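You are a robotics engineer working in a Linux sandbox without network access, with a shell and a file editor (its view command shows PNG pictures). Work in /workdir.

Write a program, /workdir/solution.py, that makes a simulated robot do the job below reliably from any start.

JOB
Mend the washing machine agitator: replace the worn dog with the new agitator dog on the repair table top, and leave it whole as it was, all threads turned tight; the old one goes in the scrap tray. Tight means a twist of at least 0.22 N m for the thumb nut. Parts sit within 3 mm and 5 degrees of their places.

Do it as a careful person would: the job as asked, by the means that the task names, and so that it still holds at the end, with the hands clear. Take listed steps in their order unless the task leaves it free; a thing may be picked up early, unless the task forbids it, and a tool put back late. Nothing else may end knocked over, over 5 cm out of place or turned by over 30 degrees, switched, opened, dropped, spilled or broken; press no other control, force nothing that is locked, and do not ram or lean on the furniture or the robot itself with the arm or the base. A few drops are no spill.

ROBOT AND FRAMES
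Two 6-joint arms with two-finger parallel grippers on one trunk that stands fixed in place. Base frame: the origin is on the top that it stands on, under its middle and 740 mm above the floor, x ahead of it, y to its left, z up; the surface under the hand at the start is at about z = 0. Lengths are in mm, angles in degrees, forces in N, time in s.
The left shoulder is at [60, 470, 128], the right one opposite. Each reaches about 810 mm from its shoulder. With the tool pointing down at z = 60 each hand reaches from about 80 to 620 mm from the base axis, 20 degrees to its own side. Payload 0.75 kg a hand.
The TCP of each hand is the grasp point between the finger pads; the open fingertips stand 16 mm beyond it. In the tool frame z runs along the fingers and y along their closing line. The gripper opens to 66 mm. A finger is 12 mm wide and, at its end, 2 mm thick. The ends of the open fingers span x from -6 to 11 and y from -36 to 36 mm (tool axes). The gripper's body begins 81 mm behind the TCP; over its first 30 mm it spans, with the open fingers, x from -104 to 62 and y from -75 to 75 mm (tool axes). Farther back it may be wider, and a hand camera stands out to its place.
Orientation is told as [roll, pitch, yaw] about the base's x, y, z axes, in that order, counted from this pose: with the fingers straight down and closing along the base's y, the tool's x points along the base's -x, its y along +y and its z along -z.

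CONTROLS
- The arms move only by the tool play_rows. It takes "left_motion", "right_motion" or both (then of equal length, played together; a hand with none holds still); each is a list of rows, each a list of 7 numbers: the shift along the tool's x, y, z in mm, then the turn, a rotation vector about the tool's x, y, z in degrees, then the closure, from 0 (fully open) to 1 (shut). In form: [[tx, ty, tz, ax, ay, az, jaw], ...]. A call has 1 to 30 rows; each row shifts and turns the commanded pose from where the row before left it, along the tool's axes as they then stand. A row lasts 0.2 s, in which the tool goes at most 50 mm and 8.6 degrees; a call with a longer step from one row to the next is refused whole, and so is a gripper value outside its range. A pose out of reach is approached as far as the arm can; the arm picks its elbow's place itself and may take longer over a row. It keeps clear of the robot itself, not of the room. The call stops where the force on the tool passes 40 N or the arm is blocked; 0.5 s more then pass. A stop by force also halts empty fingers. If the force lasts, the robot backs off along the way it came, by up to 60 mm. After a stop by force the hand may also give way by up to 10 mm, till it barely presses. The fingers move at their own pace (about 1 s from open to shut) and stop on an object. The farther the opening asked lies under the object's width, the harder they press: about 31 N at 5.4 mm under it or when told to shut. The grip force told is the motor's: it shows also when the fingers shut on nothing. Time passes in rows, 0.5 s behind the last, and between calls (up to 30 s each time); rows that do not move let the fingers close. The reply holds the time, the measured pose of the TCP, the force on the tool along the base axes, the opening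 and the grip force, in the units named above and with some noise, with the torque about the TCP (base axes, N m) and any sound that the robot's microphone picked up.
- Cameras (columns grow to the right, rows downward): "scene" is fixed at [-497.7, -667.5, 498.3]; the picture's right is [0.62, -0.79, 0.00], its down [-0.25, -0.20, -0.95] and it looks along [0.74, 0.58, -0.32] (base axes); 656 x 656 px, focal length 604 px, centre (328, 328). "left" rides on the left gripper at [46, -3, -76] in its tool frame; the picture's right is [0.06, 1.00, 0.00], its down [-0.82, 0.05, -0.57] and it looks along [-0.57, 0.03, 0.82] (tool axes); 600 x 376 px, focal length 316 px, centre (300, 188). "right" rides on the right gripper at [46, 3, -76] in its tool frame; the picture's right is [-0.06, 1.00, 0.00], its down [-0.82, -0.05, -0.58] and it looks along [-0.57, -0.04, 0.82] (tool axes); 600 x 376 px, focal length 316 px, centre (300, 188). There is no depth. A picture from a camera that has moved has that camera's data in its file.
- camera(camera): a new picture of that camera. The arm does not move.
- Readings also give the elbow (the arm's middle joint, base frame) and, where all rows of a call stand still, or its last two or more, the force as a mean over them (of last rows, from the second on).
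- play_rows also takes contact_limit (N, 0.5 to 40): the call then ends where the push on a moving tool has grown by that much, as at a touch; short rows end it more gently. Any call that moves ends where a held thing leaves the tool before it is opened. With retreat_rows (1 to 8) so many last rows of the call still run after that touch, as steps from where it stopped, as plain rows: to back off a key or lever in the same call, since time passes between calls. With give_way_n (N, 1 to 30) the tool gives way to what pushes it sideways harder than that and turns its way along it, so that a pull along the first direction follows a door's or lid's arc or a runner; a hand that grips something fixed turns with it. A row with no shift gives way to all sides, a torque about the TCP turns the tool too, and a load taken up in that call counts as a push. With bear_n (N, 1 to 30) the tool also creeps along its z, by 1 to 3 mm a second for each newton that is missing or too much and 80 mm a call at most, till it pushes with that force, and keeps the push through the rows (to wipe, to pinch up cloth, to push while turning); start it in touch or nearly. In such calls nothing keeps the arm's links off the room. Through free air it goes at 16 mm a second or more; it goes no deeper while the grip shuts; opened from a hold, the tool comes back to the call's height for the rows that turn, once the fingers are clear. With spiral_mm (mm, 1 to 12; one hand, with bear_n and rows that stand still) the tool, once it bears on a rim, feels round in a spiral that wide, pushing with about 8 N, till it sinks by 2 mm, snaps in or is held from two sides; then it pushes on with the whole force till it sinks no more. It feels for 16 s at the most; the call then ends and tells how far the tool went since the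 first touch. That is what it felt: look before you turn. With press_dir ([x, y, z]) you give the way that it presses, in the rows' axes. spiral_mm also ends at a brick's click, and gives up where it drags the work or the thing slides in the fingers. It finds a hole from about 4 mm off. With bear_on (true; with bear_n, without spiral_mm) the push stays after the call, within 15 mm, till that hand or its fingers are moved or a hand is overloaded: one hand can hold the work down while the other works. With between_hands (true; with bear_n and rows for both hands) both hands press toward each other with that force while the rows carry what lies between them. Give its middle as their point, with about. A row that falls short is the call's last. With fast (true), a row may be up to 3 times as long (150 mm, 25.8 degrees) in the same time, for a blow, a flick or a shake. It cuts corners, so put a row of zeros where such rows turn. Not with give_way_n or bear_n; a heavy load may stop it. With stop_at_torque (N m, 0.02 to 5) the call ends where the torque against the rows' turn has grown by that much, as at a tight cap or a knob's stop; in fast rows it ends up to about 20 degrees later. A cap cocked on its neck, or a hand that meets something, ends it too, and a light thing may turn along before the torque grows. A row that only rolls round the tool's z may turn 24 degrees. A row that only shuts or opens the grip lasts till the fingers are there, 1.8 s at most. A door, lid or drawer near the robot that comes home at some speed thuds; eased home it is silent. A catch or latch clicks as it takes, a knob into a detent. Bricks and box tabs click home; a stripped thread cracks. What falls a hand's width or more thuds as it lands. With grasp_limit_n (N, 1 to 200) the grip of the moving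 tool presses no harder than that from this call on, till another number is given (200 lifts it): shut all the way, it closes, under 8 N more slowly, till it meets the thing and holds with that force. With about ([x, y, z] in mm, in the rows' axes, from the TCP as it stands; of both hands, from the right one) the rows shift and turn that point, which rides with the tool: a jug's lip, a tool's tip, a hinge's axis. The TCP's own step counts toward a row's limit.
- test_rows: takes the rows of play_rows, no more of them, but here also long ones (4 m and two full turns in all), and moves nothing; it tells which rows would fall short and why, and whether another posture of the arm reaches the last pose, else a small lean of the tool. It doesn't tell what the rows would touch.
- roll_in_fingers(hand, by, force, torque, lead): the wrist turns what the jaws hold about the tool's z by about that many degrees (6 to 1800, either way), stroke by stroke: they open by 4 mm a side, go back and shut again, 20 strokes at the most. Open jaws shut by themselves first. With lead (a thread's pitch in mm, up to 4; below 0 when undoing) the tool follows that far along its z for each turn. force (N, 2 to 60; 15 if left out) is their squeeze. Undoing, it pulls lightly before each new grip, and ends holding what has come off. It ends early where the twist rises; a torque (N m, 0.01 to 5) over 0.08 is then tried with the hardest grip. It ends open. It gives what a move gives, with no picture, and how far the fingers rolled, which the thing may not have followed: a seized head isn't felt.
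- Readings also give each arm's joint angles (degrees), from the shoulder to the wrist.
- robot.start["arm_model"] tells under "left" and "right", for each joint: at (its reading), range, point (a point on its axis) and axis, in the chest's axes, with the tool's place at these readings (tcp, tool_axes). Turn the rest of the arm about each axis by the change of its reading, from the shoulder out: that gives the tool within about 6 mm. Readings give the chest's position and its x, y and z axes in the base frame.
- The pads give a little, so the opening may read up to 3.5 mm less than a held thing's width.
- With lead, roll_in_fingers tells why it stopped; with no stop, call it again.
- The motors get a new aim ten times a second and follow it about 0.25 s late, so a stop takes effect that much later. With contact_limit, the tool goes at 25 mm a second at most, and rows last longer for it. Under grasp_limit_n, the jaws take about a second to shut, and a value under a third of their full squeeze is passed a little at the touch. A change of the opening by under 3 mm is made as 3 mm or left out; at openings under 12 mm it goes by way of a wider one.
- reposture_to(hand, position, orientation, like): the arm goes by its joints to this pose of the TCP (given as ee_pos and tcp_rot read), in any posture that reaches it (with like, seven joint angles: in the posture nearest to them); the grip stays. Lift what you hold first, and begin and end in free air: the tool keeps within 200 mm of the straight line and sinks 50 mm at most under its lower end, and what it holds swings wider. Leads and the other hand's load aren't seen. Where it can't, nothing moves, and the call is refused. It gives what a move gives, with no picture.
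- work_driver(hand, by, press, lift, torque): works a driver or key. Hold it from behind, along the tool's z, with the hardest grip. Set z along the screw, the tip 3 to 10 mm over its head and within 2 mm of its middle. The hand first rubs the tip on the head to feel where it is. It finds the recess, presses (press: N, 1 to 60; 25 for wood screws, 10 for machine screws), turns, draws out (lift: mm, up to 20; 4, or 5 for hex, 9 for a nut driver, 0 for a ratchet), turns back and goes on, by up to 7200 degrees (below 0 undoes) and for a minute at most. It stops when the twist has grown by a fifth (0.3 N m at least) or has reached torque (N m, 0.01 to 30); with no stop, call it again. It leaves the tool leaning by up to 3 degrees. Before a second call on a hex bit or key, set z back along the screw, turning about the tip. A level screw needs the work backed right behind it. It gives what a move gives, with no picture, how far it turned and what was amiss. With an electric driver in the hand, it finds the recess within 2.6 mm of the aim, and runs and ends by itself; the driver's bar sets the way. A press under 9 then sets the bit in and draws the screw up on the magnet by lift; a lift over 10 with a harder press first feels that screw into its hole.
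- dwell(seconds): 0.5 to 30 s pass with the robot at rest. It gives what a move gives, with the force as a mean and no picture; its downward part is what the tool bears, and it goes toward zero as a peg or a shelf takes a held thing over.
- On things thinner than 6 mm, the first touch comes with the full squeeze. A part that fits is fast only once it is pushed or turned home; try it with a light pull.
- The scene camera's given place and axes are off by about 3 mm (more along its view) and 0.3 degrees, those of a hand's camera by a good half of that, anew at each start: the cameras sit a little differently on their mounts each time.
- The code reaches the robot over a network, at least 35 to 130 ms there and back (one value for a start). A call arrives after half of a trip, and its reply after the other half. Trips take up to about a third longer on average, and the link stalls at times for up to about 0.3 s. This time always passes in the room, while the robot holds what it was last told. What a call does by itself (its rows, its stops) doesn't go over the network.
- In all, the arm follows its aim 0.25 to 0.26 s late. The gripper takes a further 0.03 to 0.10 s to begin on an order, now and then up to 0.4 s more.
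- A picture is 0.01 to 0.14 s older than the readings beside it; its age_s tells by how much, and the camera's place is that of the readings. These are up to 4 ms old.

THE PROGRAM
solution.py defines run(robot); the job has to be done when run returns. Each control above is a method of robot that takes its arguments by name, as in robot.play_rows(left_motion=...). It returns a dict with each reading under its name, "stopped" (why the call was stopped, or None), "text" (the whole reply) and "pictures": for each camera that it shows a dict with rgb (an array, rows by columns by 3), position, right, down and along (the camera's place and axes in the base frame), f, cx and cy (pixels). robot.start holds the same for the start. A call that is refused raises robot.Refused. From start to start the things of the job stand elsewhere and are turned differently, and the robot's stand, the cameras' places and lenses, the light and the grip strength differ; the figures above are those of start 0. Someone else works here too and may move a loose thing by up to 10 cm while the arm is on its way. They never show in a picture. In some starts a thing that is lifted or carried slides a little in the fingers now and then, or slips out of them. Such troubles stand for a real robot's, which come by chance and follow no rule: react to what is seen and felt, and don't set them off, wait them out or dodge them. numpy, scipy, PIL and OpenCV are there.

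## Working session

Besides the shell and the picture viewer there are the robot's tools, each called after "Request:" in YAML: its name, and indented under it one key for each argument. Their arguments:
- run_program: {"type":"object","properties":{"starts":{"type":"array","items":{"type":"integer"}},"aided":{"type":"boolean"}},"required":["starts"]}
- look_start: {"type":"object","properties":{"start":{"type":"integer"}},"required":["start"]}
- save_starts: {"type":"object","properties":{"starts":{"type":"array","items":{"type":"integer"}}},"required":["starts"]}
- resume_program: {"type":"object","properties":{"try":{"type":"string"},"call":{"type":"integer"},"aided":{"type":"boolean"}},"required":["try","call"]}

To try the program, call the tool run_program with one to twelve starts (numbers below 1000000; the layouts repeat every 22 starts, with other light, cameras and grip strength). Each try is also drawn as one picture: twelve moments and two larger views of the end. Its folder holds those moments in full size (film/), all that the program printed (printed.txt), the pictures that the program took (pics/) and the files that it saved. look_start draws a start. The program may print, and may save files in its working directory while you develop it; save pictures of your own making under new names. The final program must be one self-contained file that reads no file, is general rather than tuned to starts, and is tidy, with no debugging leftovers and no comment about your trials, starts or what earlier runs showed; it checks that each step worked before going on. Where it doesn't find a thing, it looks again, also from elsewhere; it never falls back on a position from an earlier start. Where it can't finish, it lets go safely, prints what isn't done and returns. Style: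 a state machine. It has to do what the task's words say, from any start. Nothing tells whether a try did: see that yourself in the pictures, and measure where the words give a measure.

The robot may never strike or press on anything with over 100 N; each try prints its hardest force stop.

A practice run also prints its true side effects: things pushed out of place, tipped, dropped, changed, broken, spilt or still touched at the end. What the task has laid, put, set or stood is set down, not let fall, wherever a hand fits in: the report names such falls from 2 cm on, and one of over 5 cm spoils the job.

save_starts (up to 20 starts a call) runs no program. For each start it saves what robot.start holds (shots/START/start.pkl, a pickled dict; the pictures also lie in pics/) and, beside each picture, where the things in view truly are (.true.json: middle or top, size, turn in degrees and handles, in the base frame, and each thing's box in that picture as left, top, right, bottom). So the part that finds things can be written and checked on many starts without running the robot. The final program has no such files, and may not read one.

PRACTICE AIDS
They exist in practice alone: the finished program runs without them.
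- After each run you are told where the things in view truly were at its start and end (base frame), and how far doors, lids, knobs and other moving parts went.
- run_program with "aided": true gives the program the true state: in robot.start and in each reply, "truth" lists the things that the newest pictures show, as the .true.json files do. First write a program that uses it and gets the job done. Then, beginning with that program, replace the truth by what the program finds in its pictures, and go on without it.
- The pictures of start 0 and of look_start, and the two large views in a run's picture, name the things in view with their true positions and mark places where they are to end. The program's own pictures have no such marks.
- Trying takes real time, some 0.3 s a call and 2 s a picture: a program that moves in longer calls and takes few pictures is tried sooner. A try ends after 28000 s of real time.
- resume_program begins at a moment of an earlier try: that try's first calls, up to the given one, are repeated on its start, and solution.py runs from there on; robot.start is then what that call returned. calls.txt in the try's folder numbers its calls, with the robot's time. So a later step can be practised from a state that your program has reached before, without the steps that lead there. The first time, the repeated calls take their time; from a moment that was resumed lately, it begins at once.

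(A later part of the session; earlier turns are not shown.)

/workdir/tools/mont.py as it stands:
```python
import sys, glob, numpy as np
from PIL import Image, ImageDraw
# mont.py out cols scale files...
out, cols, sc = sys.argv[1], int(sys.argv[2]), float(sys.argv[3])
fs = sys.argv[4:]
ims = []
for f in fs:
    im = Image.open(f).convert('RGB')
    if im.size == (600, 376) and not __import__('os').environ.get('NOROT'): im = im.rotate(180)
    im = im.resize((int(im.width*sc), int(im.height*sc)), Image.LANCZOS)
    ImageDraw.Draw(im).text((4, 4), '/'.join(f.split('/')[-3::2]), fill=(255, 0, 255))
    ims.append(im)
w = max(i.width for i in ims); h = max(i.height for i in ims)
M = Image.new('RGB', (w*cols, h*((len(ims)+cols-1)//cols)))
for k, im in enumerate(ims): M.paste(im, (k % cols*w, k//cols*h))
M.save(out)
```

Request:
run_program:
  starts: [0]
  aided: true

```text
start 0: the program ran to its end; ended at 42 s after 52 calls; force stops 0; side effects: none; picture: runs/005_start0/film.png
truly, at the start (base frame, mm): agitator base middle [199.0, -99.0, 105.0], turned -104.0 degrees; thrust ring middle [199.0, -99.0, 57.0], turned -104.0 degrees; agitator dog middle [39.0, -170.0, 11.0], turned 13.0 degrees; auger sleeve middle [199.0, -99.0, 108.0], turned -104.0 degrees; retainer plate middle [199.0, -99.0, 166.0], turned -104.0 degrees; softener cup middle [199.0, -99.0, 198.0], turned -104.0 degrees; scrap top [191.0, 164.0, 4.0], turned -56.0 degrees; leaflet middle [507.0, -301.0, 133.0], turned -91.0 degrees; washer parts box middle [530.0, 420.0, 40.0], turned -78.0 degrees
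truly, at the end (base frame, mm): agitator base middle [198.0, -100.0, 105.0], turned -104.0 degrees; thrust ring middle [198.0, -100.0, 57.0], turned -104.0 degrees; agitator dog middle [39.0, -170.0, 11.0], turned 13.0 degrees; auger sleeve middle [198.0, -100.0, 108.0], turned -104.0 degrees; retainer plate middle [198.0, -100.0, 166.0], turned -104.0 degrees; thumb nut middle [198.0, -100.0, 185.0], turned -104.0 degrees; softener cup middle [299.0, -260.0, 37.0], turned -121.0 degrees; scrap top [191.0, 164.0, 4.0], turned -56.0 degrees; scrap tray middle [191.0, 164.0, 11.0], turned -56.0 degrees; washer parts box middle [530.0, 420.0, 40.0], turned -78.0 degrees; leaflet middle [507.0, -301.0, 133.0], turned -91.0 degrees
0. 40.] err [-15.2 -25.8  19. ] [-1.7  4.9  0.2] F [ 0.5  0.9 -3.4] [-0.05, -0.05, 0.0] gap 52.1 0.1 None
    {'name': 'softener cup', 'centre': [299.0, -260.0, 37.0], 'size': [84.0, 84.0, 73.0], 'yaw': -121.0, 'tilt': 0, 'foot_top_z': [0.0, 73.0]}
t=35.9 cmd [ 300. -230.  280.] [ 0.  0. 40.] err [ -8.  -17.6  26.7] [-1.4  4.  -0.3] F [-3.2 -4.1 -2.5] [-0.03, -0.08, 0.06] gap 65.9 0.1 None
t=37.8 cmd [ 149.  -185.6  250. ] [ 0.  0. 60.] err [ -5.6 -14.9  29.3] [-0.5  4.3 -0. ] F [2.4 4.8 3.3] [-0.02, 0.05, 0.02] gap 65.9 0.0 None
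t=39.1 cmd [ 149.  -185.6  200. ] [  0. -15.  60.] err [ -9.9 -19.   28.9] [-0.5  4.5  0.2] F [1.6 3.9 1.1] [0.0, 0.03, 0.03] gap 65.9 0.1 None
t=40.4 cmd [ 174.  -142.3  240. ] [ 0.  0. 60.] err [-11.6 -20.   22.1] [-0.8  4.1  0. ] F [-2.4 -4.1 -3.4] [-0.02, -0.05, -0.09] gap 65.9 0.0 None
t=41.5 cmd [199. -99. 240.] [ 0.  0. 60.] err [-11.9 -18.3  19.2] [-0.6  4.3  0. ] F [-2.2 -5.8 -3.3] [0.03, -0.05, -0.06] gap 65.9 0.0 None
    {'name': 'agitator base', 'centre': [198.0, -100.0, 105.0], 'size': [220.0, 220.0, 210.0], 'yaw': -104.0, 'tilt': 0, 'foot_top_z': [0.0, 210.0]}
    {'name': 'thrust ring', 'centre': [198.0, -100.0, 57.0], 'size': [96.0, 96.0, 5.0], 'yaw': -104.0, 'tilt': 0, 'foot_top_z': [55.0, 60.0]}
    {'name': 'agitator dog', 'centre': [39.0, -170.0, 11.0], 'size': [16.0, 18.0, 22.0], 'yaw': 13.0, 'tilt': 0, 'foot_top_z': [0.0, 22.0]}
    {'name': 'auger sleeve', 'centre': [198.0, -100.0, 108.0], 'size': [124.0, 124.0, 96.0], 'yaw': -104.0, 'tilt': 0, 'foot_top_z': [60.0, 156.0]}
    {'name': 'retainer plate', 'centre': [198.0, -100.0, 166.0], 'size': [90.0, 90.0, 20.0], 'yaw': -104.0, 'tilt': 0, 'foot_top_z': [156.0, 176.0]}
    {'name': 'thumb nut', 'centre': [198.0, -100.0, 185.0], 'size': [34.0, 34.0, 18.0], 'yaw': -104.0, 'tilt': 0, 'foot_top_z': [176.0, 194.0]}
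    {'name': 'softener cup', 'centre': [299.0, -260.0, 37.0], 'size': [84.0, 84.0, 73.0], 'yaw': -121.0, 'tilt': 0, 'foot_top_z': [0.0, 73.0]}
    {'name': 'scrap', 'top': [191.0, 164.0, 4.0], 'size': [124.0, 94.0], 'yaw': -56.0}
    {'name': 'scrap tray', 'centre': [191.0, 164.0, 11.0], 'size': [130.0, 100.0, 22.0], 'yaw': -56.0, 'tilt': 0, 'foot_top_z': [0.0, 22.0]}
    {'name': 'washer parts box', 'centre': [530.0, 420.0, 40.0], 'size': [100.0, 50.0, 80.0], 'yaw': -78.0, 'tilt': 0, 'foot_top_z': [0.0, 80.0]}
    {'name': 'leaflet', 'centre': [507.0, -301.0, 133.0], 'size': [420.0, 193.0, 265.0], 'yaw': -91.0, 'tilt': 0, 'foot_top_z': [0.0, 265.0]}
```

```bash
cd /workdir; grep -E '^t=|name' runs/005_start0/printed.txt | head -42 | cut -c1-220; python3 tools/mont.py tmp/a.png 4 0.8 $(ls runs/005_start0/pics/*_right.png | tail -n +2); ls runs/005_start0/pics/*scene.png
```

```text
t=2.6 cmd [ 169.   -150.96  330.  ] [ 0.  0. 60.] err [-0.6  -3.04 -2.1 ] [-0.7  0.6 -0.8] F [-1.6 -4.3 -3.9] [0.02, -0.03, -0.06] gap 65.9 0.1 None
t=3.7 cmd [ 149.  -185.6  300. ] [ 0.  0. 60.] err [ 3.1  0.8 -2.6] [-0.7  0.6 -0.2] F [1.7 4.7 2.9] [-0.05, -0.01, 0.07] gap 65.9 0.0 None
t=5.0 cmd [ 139.   -202.92  230.  ] [  0. -10.  60.] err [ 2.9  -0.98 -0.4 ] [-0.6  0.5 -0.1] F [2.3 4.5 1.3] [0.02, 0.05, 0.06] gap 65.9 0.1 None
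t=6.1 cmd [ 134.   -211.58  160.  ] [  0. -25.  60.] err [ 5.7   4.88 47.4 ] [-0.8 10.7  0.4] F [1.6 3.8 1.8] [-0.09, 0.05, 0.09] gap 65.9 0.1 None
t=8.0 cmd [ 164.   -159.62  280.  ] [ 0.  0. 60.] err [12.4  22.72 33.2 ] [-0.6 10.6 -0. ] F [-3.7 -6.4 -5.5] [0.04, -0.1, -0.08] gap 65.9 0.2 None
t=9.0 cmd [ 184.   -124.98  290.  ] [ 0. 10. 60.] err [ 1.3   2.28 24.6 ] [-0.5  4.5 -0.1] F [-3.9 -6.3 -5.7] [0.05, -0.06, -0.08] gap 65.9 0.1 None
t=10.1 cmd [199. -99. 290.] [ 0. 10. 60.] err [ -9.  -14.6  20.9] [-0.4  4.3  0.1] F [-0.5  0.3  0.6] [-0.05, 0.02, -0.06] gap 65.9 0.2 None
t=11.2 cmd [199. -99. 270.] [ 0.  0. 60.] err [ -5.3 -13.5  18.1] [-0.6  4.9 -0.4] F [2.3 5.7 3.2] [0.04, 0.0, 0.0] gap 65.9 0.0 None
t=12.7 cmd [199. -99. 255.] [ 0.  0. 60.] err [ -6.1 -14.4  17.3] [-0.6  4.6 -0.3] F [3.5 6.6 3.3] [-0.06, -0.02, -0.06] gap 52.1 0.1 None
t=13.5 cmd [203.88 -87.48 241.16] [ 0.46 -3.68 60.21] err [ -7.58 -16.02  16.94] [-0.46  5.08 -0.41] F [3.  7.4 3.7] [-0.02, 0.03, -0.07] gap 52.1 0.1 None
t=14.3 cmd [206.04 -83.88 238.68] [ 0.46 -4.8  60.37] err [ -7.34 -16.42  16.42] [-0.56  5.   -0.57] F [2.6 6.2 3.5] [-0.03, 0.02, -0.09] gap 52.1 0.1 None
t=16.0 cmd [206.04 -83.88 213.68] [ 0.46 -4.8  60.37] err [ -8.04 -17.22  15.92] [-0.56  5.   -0.47] F [3.7 7.1 2.4] [-0.04, 0.01, -0.02] gap 52.1 0.1 None
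t=17.4 cmd [206.04 -83.88 213.68] [ 0.46 -4.8  60.37] err [ -5.64 -17.92  15.92] [-0.76  4.7  -0.67] F [5.4 7.  2.2] [0.04, 0.48, 0.01] gap 28.1 31.0 None
t=18.5 cmd [206.04 -83.88 217.68] [ 0.46 -4.8  60.37] err [ -6.04 -18.42  11.92] [-0.66  4.8  -0.67] F [ 2.3  1.4 -6. ] [0.33, 0.18, -0.11] gap 28.1 31.0 None
t=19.5 cmd [206.04 -83.88 221.68] [ 0.46 -4.8  60.37] err [ -7.44 -19.22  13.12] [-0.66  5.1  -0.67] F [ 0.1 -2.5 -3.8] [0.1, -0.04, -0.07] gap 28.1 30.9 None
t=20.5 cmd [206.04 -83.88 225.68] [ 0.46 -4.8  60.37] err [ -8.04 -19.62  13.82] [-0.66  5.1  -0.57] F [-0.1 -1.8 -3.8] [0.04, -0.06, -0.07] gap 27.9 31.0 None
t=21.5 cmd [206.04 -83.88 229.68] [ 0.46 -4.8  60.37] err [ -8.24 -19.72  14.12] [-0.66  5.1  -0.57] F [-0.8 -1.7 -4.3] [0.08, -0.05, -0.1] gap 27.9 30.6 None
t=22.5 cmd [206.04 -83.88 233.68] [ 0.46 -4.8  60.37] err [ -8.04 -19.22  15.92] [-0.66  4.7  -0.47] F [-1.3 -5.  -3.4] [0.04, 0.0, -0.06] gap 27.9 30.4 None
    {'name': 'softener cup', 'centre': [197.0, -100.0, 218.0], 'size': [84.0, 84.0, 73.0], 'yaw': -104.0, 'tilt': 0, 'foot_top_z': [181.0, 255.0]}
t=24.8 cmd [206.04 -83.88 293.68] [ 0.46 -4.8  60.37] err [ -7.74 -15.72  18.92] [-0.56  4.4  -0.47] F [-1.4 -6.9 -5.9] [0.07, -0.02, -0.05] gap 27.9 30.4 None
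    {'name': 'softener cup', 'centre': [197.0, -96.0, 281.0], 'size': [84.0, 84.0, 73.0], 'yaw': -104.0, 'tilt': 1, 'foot_top_z': [244.0, 318.0]}
t=27.1 cmd [ 320.   -230.    293.68] [ 0.  0. 40.] err [-5.4  -9.9  23.42] [-1.6  4.6 -0. ] F [2.9 4.2 0.7] [0.09, -0.01, -0.05] gap 27.9 31.0 None
t=29.1 cmd [ 320. -230.   90.] [ 0.  0. 40.] err [-14.9 -23.3  30.4] [-1.6  3.4  0.5] F [-0.6  0.3  1.1] [-0.02, 0.07, 0.03] gap 27.9 31.8 None
    {'name': 'softener cup', 'centre': [304.0, -254.0, 88.0], 'size': [84.0, 84.0, 73.0], 'yaw': -123.0, 'tilt': 4, 'foot_top_z': [49.0, 128.0]}
t=31.6 cmd [ 320. -230.   55.] [ 0.  0. 40.] err [-15.9 -25.4  30.7] [-1.5  3.4  0.5] F [0.7 1.2 2.5] [-0.02, 0.05, 0.01] gap 27.9 30.8 None
    {'name': 'softener cup', 'centre': [303.0, -256.0, 54.0], 'size': [84.0, 84.0, 73.0], 'yaw': -123.0, 'tilt': 3, 'foot_top_z': [15.0, 94.0]}
t=32.9 cmd [ 320. -230.   55.] [ 0.  0. 40.] err [-16.  -25.9  29.9] [-1.5  3.4  0.5] F [1.2 1.6 2.3] [-0.06, 0.07, 0.04] gap 52.1 0.0 None
    {'name': 'softener cup', 'centre': [299.0, -260.0, 37.0], 'size': [84.0, 84.0, 73.0], 'yaw': -121.0, 'tilt': 0, 'foot_top_z': [0.0, 73.0]}
t=34.0 cmd [ 320. -230.  115.] [ 0.  0. 40.] err [-15.2 -25.8  19. ] [-1.7  4.9  0.2] F [ 0.5  0.9 -3.4] [-0.05, -0.05, 0.0] gap 52.1 0.1 None
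    {'name': 'softener cup', 'centre': [299.0, -260.0, 37.0], 'size': [84.0, 84.0, 73.0], 'yaw': -121.0, 'tilt': 0, 'foot_top_z': [0.0, 73.0]}
t=35.9 cmd [ 300. -230.  280.] [ 0.  0. 40.] err [ -8.  -17.6  26.7] [-1.4  4.  -0.3] F [-3.2 -4.1 -2.5] [-0.03, -0.08, 0.06] gap 65.9 0.1 None
t=37.8 cmd [ 149.  -185.6  250. ] [ 0.  0. 60.] err [ -5.6 -14.9  29.3] [-0.5  4.3 -0. ] F [2.4 4.8 3.3] [-0.02, 0.05, 0.02] gap 65.9 0.0 None
t=39.1 cmd [ 149.  -185.6  200. ] [  0. -15.  60.] err [ -9.9 -19.   28.9] [-0.5  4.5  0.2] F [1.6 3.9 1.1] [0.0, 0.03, 0.03] gap 65.9 0.1 None
t=40.4 cmd [ 174.  -142.3  240. ] [ 0.  0. 60.] err [-11.6 -20.   22.1] [-0.8  4.1  0. ] F [-2.4 -4.1 -3.4] [-0.02, -0.05, -0.09] gap 65.9 0.0 None
t=41.5 cmd [199. -99. 240.] [ 0.  0. 60.] err [-11.9 -18.3  19.2] [-0.6  4.3  0. ] F [-2.2 -5.8 -3.3] [0.03, -0.05, -0.06] gap 65.9 0.0 None
    {'name': 'agitator base', 'centre': [198.0, -100.0, 105.0], 'size': [220.0, 220.0, 210.0], 'yaw': -104.0, 'tilt': 0, 'foot_top_z': [0.0, 210.0]}
    {'name': 'thrust ring', 'centre': [198.0, -100.0, 57.0], 'size': [96.0, 96.0, 5.0], 'yaw': -104.0, 'tilt': 0, 'foot_top_z': [55.0, 60.0]}
    {'name': 'agitator dog', 'centre': [39.0, -170.0, 11.0], 'size': [16.0, 18.0, 22.0], 'yaw': 13.0, 'tilt': 0, 'foot_top_z': [0.0, 22.0]}
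    {'name': 'auger sleeve', 'centre': [198.0, -100.0, 108.0], 'size': [124.0, 124.0, 96.0], 'yaw': -104.0, 'tilt': 0, 'foot_top_z': [60.0, 156.0]}
    {'name': 'retainer plate', 'centre': [198.0, -100.0, 166.0], 'size': [90.0, 90.0, 20.0], 'yaw': -104.0, 'tilt': 0, 'foot_top_z': [156.0, 176.0]}
    {'name': 'thumb nut', 'centre': [198.0, -100.0, 185.0], 'size': [34.0, 34.0, 18.0], 'yaw': -104.0, 'tilt': 0, 'foot_top_z': [176.0, 194.0]}
    {'name': 'softener cup', 'centre': [299.0, -260.0, 37.0], 'size': [84.0, 84.0, 73.0], 'yaw': -121.0, 'tilt': 0, 'foot_top_z': [0.0, 73.0]}
runs/005_start0/pics/000_scene.png
runs/005_start0/pics/026_scene.png
runs/005_start0/pics/038_scene.png
```

View /workdir/tmp/a.png

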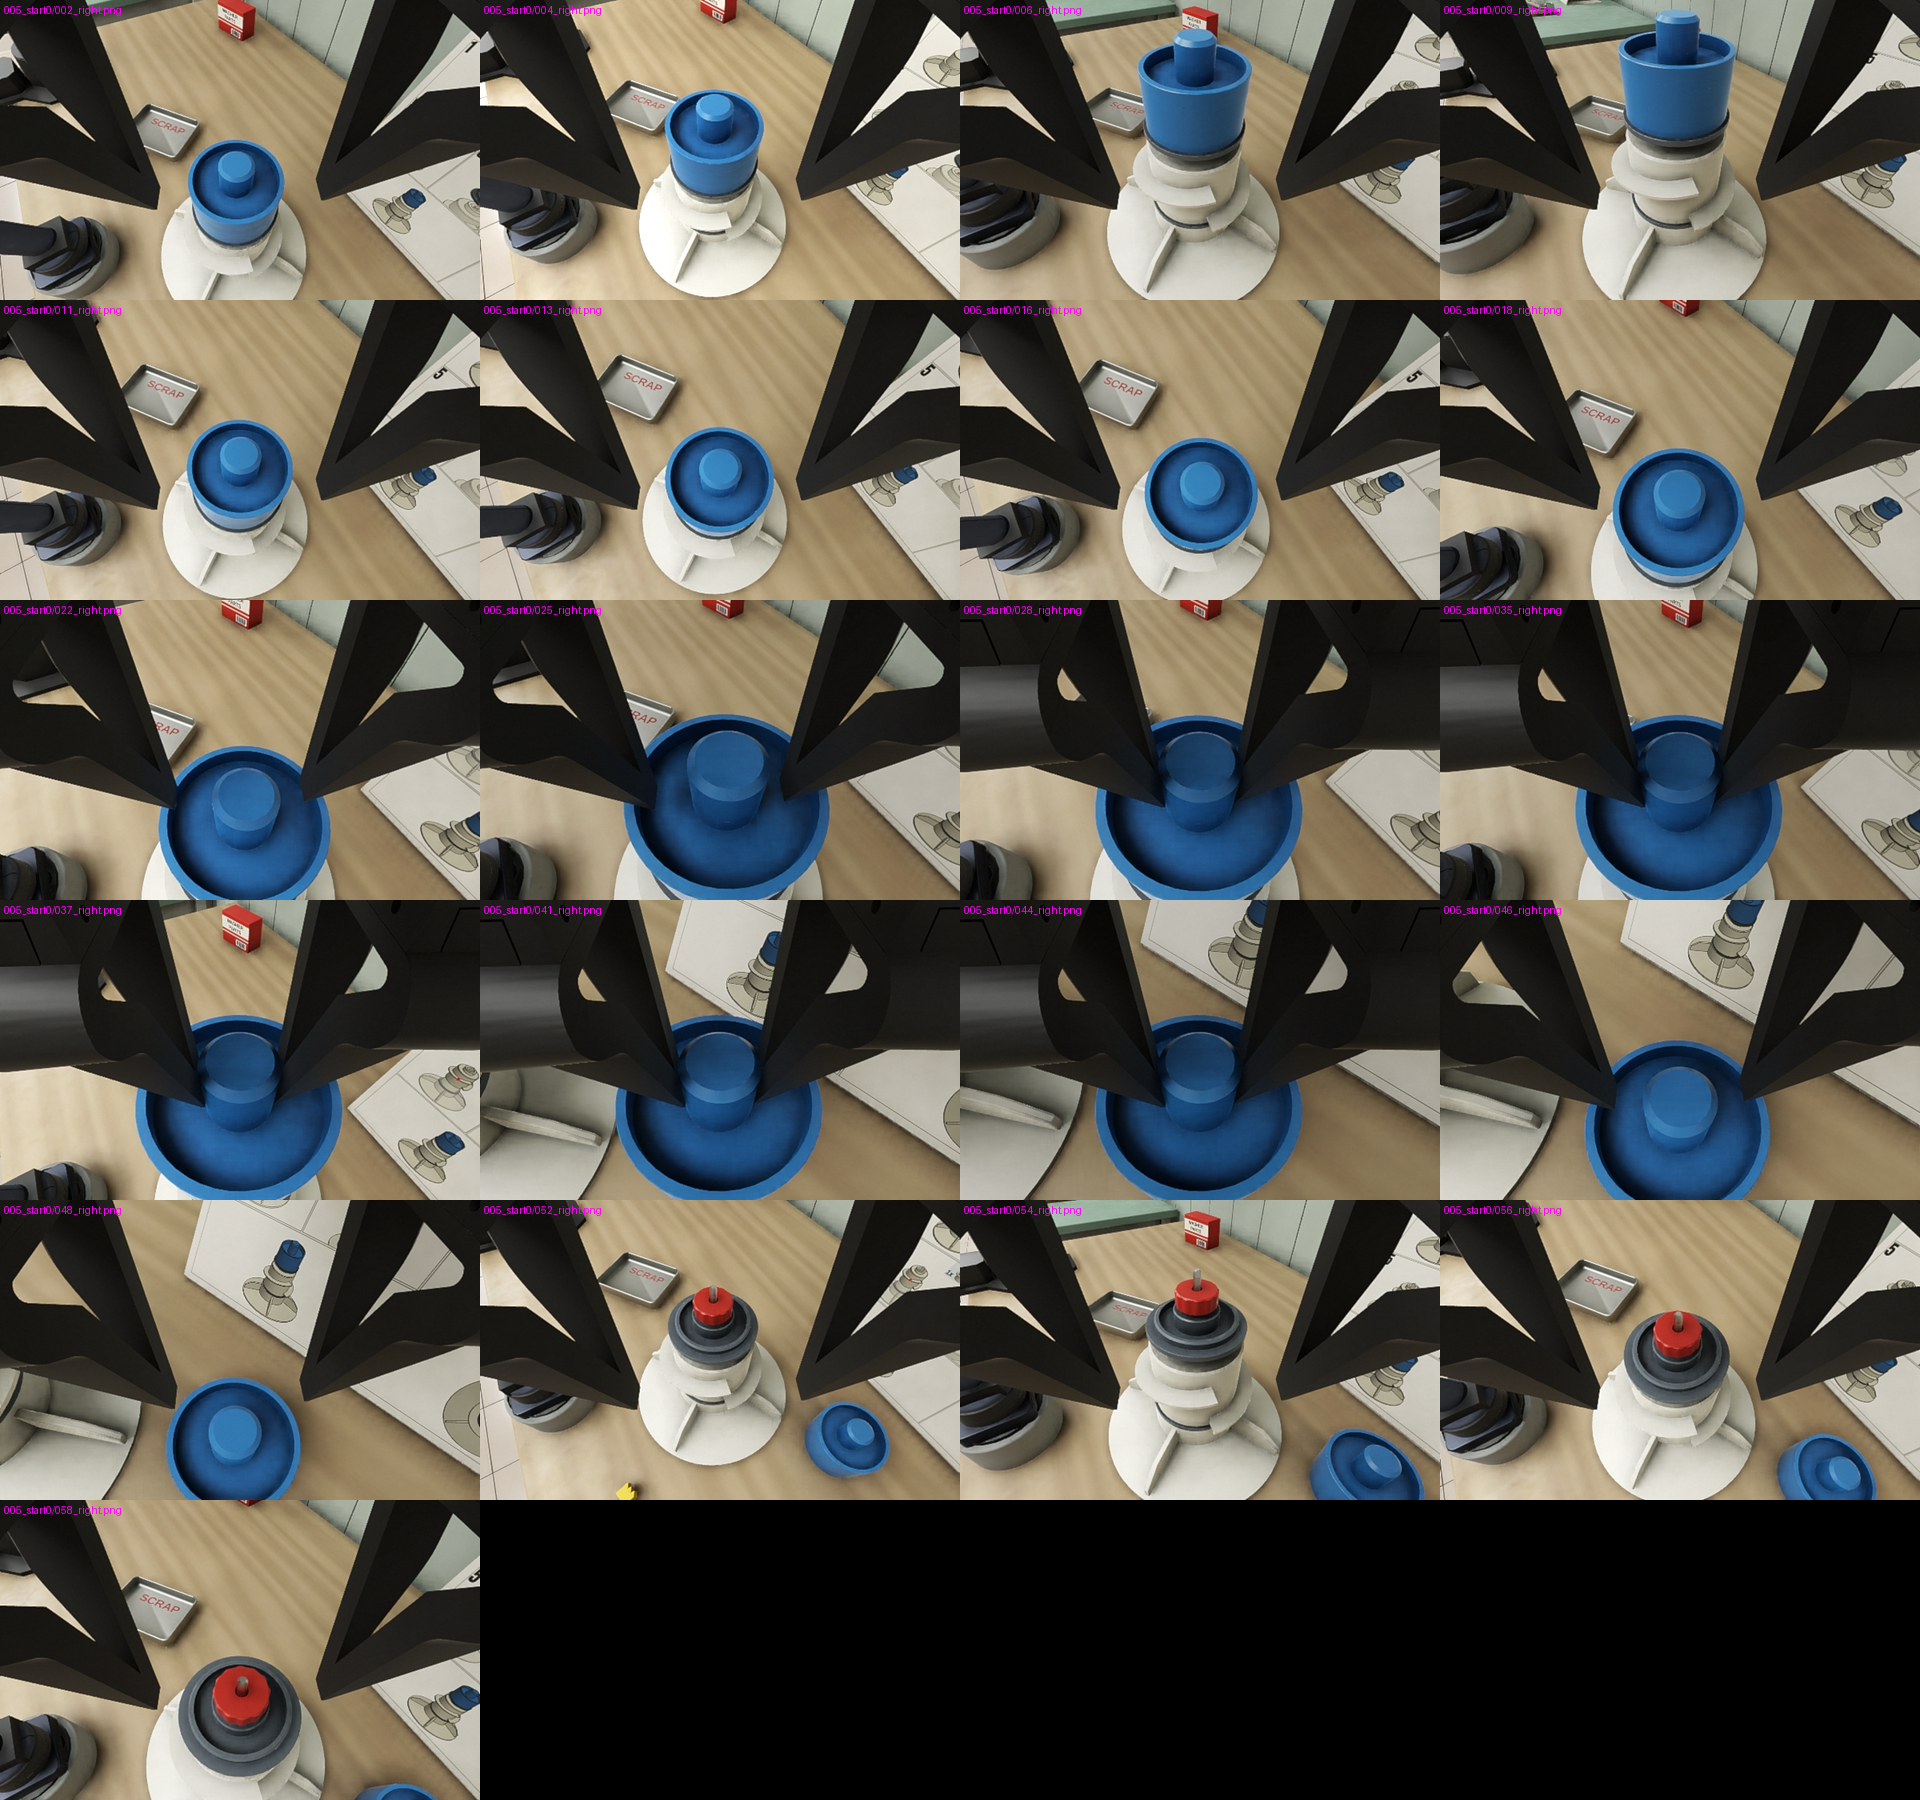

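```bash
cd /workdir; cat > tools/crop.py <<'EOF'
import sys, os, numpy as np
from PIL import Image, ImageDraw
# crop.py out cols scale x0 y0 x1 y1 files...   (box in the upright = 180deg-turned hand picture)
out, cols, sc = sys.argv[1], int(sys.argv[2]), float(sys.argv[3]); box = tuple(map(int, sys.argv[4:8]))
ims = []
for f in sys.argv[8:]:
    im = Image.open(f).convert('RGB')
    if im.size == (600, 376): im = im.rotate(180)
    im = im.crop(box)
    g = float(os.environ.get('GAMMA', 1))
    im = Image.fromarray((255*(np.asarray(im)/255.)**g).astype('uint8'))
    im = im.resize((int(im.width*sc), int(im.height*sc)), Image.BICUBIC)
    ImageDraw.Draw(im).text((4, 4), f.split('/')[-1], fill=(255, 0, 255)); ims.append(im)
w, h = ims[0].size
M = Image.new('RGB', (w*cols, h*((len(ims)+cols-1)//cols)))
for k, im in enumerate(ims): M.paste(im, (k % cols*w, k//cols*h))
M.save(out)
EOF
P=runs/005_start0/pics; python3 tools/crop.py tmp/a.png 3 2.6 175 0 425 376 $P/009_right.png $P/054_right.png $P/058_right.png
```

```text
(no output)
```

View /workdir/tmp/a.png

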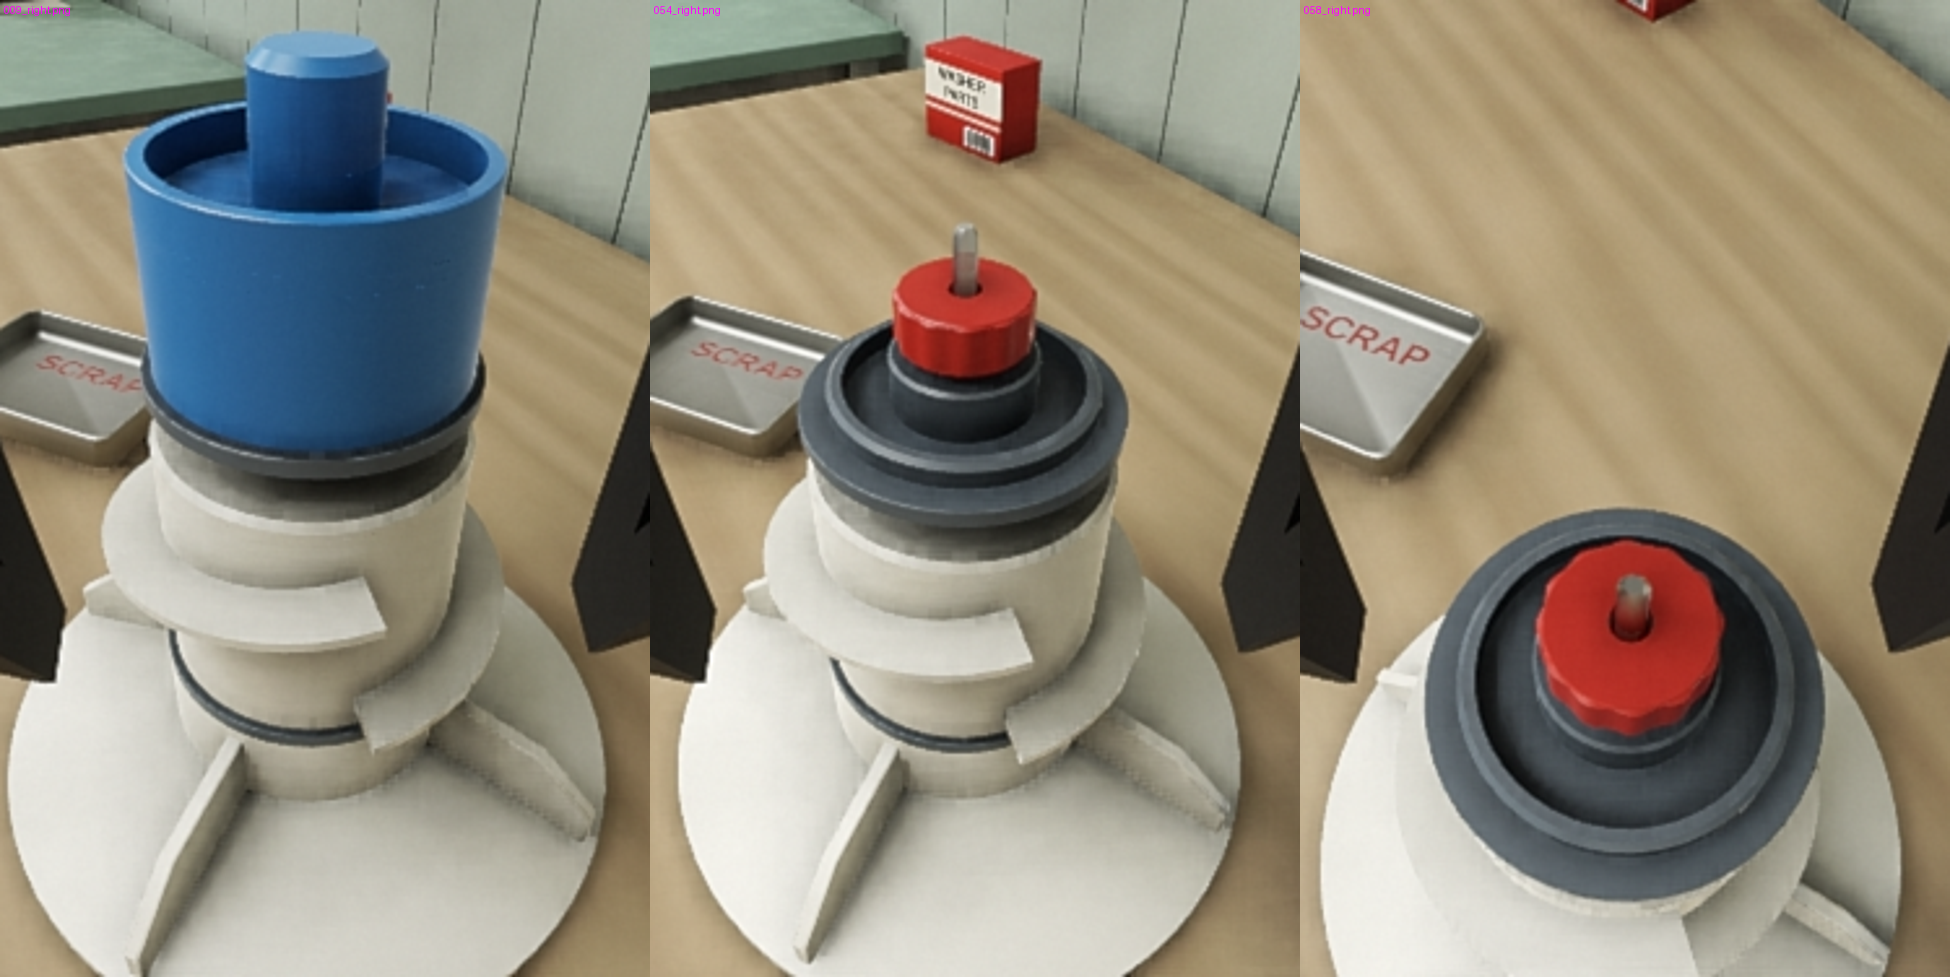

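```bash
cd /workdir; cat > tools/lib1.py <<'EOF'
import numpy as np, json, pickle, cv2
from scipy.spatial.transform import Rotation as Rot
np.set_printoptions(precision=2, suppress=True, linewidth=170)
R0 = np.diag([-1., 1., -1.])
def rpy(r, p, y): return Rot.from_euler('xyz', [r, p, y], degrees=True).as_matrix() @ R0
def torpy(R): return Rot.from_matrix(R @ R0).as_euler('xyz', degrees=True)
def rot(v): return cv2.Rodrigues(np.radians(np.asarray(v, float)))[0]
def rotvec(R): return Rot.from_matrix(R).as_rotvec(degrees=True)
def pose(p, R):
    T = np.eye(4); T[:3, :3] = R; T[:3, 3] = p; return T
JI = [0, 1, 3, 4, 5, 6]
class Kin:
    def __init__(s, model):
        s.at = np.array(model['at'])[JI]; s.rng = np.array(model['range'])[JI]
        s.pt = np.array(model['point'])[JI] + [0, 0, 128.]
        ax = np.array(model['axis'])[JI]; s.ax = ax/np.linalg.norm(ax, axis=1)[:, None]
        u, _, vt = np.linalg.svd(np.array(model['tool_axes']).T)
        s.T0 = pose(np.array(model['tcp']) + [0, 0, 128.], u@vt)
    def chain(s, q):
        T = np.eye(4); P = []; A = []
        for i in range(6):
            P.append(T[:3, :3]@s.pt[i] + T[:3, 3]); A.append(T[:3, :3]@s.ax[i])
            R = rot(s.ax[i]*(q[i]-s.at[i])); T = T @ pose(s.pt[i]-R@s.pt[i], R)
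        return T@s.T0, np.array(P), np.array(A)
    def fk(s, q): return s.chain(q)[0]
    def jac(s, q):
        T, P, A = s.chain(q)
        return T, np.vstack([np.radians(np.cross(A, T[:3, 3]-P)).T, A.T])
    def ik(s, G, q):
        q = np.array(q, float)
        for i in range(60):
            T, Jm = s.jac(q)
            e = np.r_[G[:3, 3]-T[:3, 3], rotvec(G[:3, :3]@T[:3, :3].T)]
            if np.abs(e).max() < 1e-3: return q
            d = np.linalg.solve(Jm.T@Jm + 1e-5*np.eye(6), Jm.T@e)
            q += d*min(1, 15/np.abs(d).max())
        return None
LOG = []
class Arm:
    def __init__(s, robot, side):
        s.robot, s.side = robot, side
        s.kin = Kin(robot.start['arm_model'][side]) if 'arm_model' in robot.start else None
        s.take(robot.start); s.cp, s.cR = s.p.copy(), s.R.copy(); s.jaw = 0.
    def take(s, r):
        s.r = r; s.p = np.array(r[s.side+'_ee_pos'], float); s.R = rpy(*r[s.side+'_tcp_rot'])
        s.f = np.array(r[s.side+'_force']); s.gap = r[s.side+'_finger_gap']; s.q = np.array(r[s.side+'_joint angles'])[JI]
    def rows(s, p, R, step=30., astep=6., jaw=None, nmin=1):
        if jaw is not None: s.jaw = jaw
        rv = rotvec(s.cR.T @ R)
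        n = max(nmin, int(np.ceil(max(np.linalg.norm(p-s.cp)/step, np.linalg.norm(rv)/astep))))
        d = (p-s.cp)/n; Rc = s.cR; out = []
        for i in range(n):
            out.append([*map(float, Rc.T@d), *map(float, rv/n), s.jaw]); Rc = Rc @ rot(rv/n)
        s.cp, s.cR = np.array(p, float), R
        return out
    def play(s, rows, **k):
        for i in range(0, len(rows), 30):
            r = s.robot.play_rows(**{s.side+'_motion': rows[i:i+30]}, **k); s.take(r)
            if r['stopped']: break
        LOG.append(dict(kind='move', side=s.side, cmd=pose(s.cp, s.cR), r={k: v for k, v in r.items() if k != 'pictures'}))
        return r
    def say(s, r):
        print(f"t={r['t']} cmd", s.cp, torpy(s.cR), 'err', s.p-s.cp, rotvec(s.R@s.cR.T), 'F', s.f, r[s.side+'_torque'], 'gap', s.gap, r[s.side+'_gripper_force'], r['stopped'])
        extra = [l for l in r['text'].split('\n') if not l.startswith(('t:', 'left_', 'right_', 'chest', 'left joints', 'right joints'))]
        if extra: print('   >>', extra)
    def go(s, p, R=None, step=30., astep=6., jaw=None, nmin=1, hold=0, **k):
        R = s.cR if R is None else R
        rows = s.rows(np.array(p, float), R, step, astep, jaw, nmin)
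        r = s.play(rows + [[0]*6+[s.jaw]]*hold, **k); s.say(r)
        return r
    def look(s, tag='', cam=None):
        r = s.robot.camera(camera=cam or s.side)
        LOG.append(dict(kind='pic', side=s.side, cam=cam or s.side, tag=tag, cmd=pose(s.cp, s.cR), r={k: v for k, v in s.r.items() if k != 'pictures'}, pic=r['pictures'][cam or s.side], truth=r.get('truth')))
        return r
def show(r, names=None):
    for o in r.get('truth', []):
        if names is None or any(n in o['name'] for n in names): print('   ', o)
def J(gap): return float(np.clip(1-gap/66., 0, 1))
def save(robot):
    pickle.dump(dict(start={k: v for k, v in robot.start.items()}, log=LOG), open('log.pkl', 'wb'))
def truth(r, name):
    for o in r.get('truth', []):
        if o['name'] == name: return o
EOF
cat > tools/e3.py <<'EOF'
def run(robot):
    A = np.array(truth(robot.start, 'agitator base')['centre']); A[2] = 0
    side = 'left' if A[1] > 0 else 'right'
    a = Arm(robot, side)
    sh = np.array([60, 470 if side == 'left' else -470, 0])
    az = np.degrees(np.arctan2(*(A-sh)[1::-1]))
    rng = np.random.default_rng(1)
    n = 0
    for k in range(400):
        yaw = az + rng.uniform(-75, 75); pit = rng.uniform(-15, 15); rol = rng.uniform(-10, 10)
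        u = np.array([np.cos(np.radians(yaw)), np.sin(np.radians(yaw)), 0])
        p = A - u*rng.uniform(20, 110) + [rng.uniform(-20, 20), rng.uniform(-20, 20), rng.uniform(275, 320)]
        if p[0] < 60: continue
        R = rpy(rol, pit, yaw)
        q = a.kin.ik(pose(p, R), a.q)
        if q is None or (q < a.kin.rng[:, 0]+6).any() or (q > a.kin.rng[:, 1]-6).any() or q[2] < 25: continue
        a.go(p, R, hold=2); a.look(); n += 1
        if n >= 24: break
    save(robot)
EOF
cat tools/lib1.py tools/e3.py > solution.py
```

```text
(no output)
```

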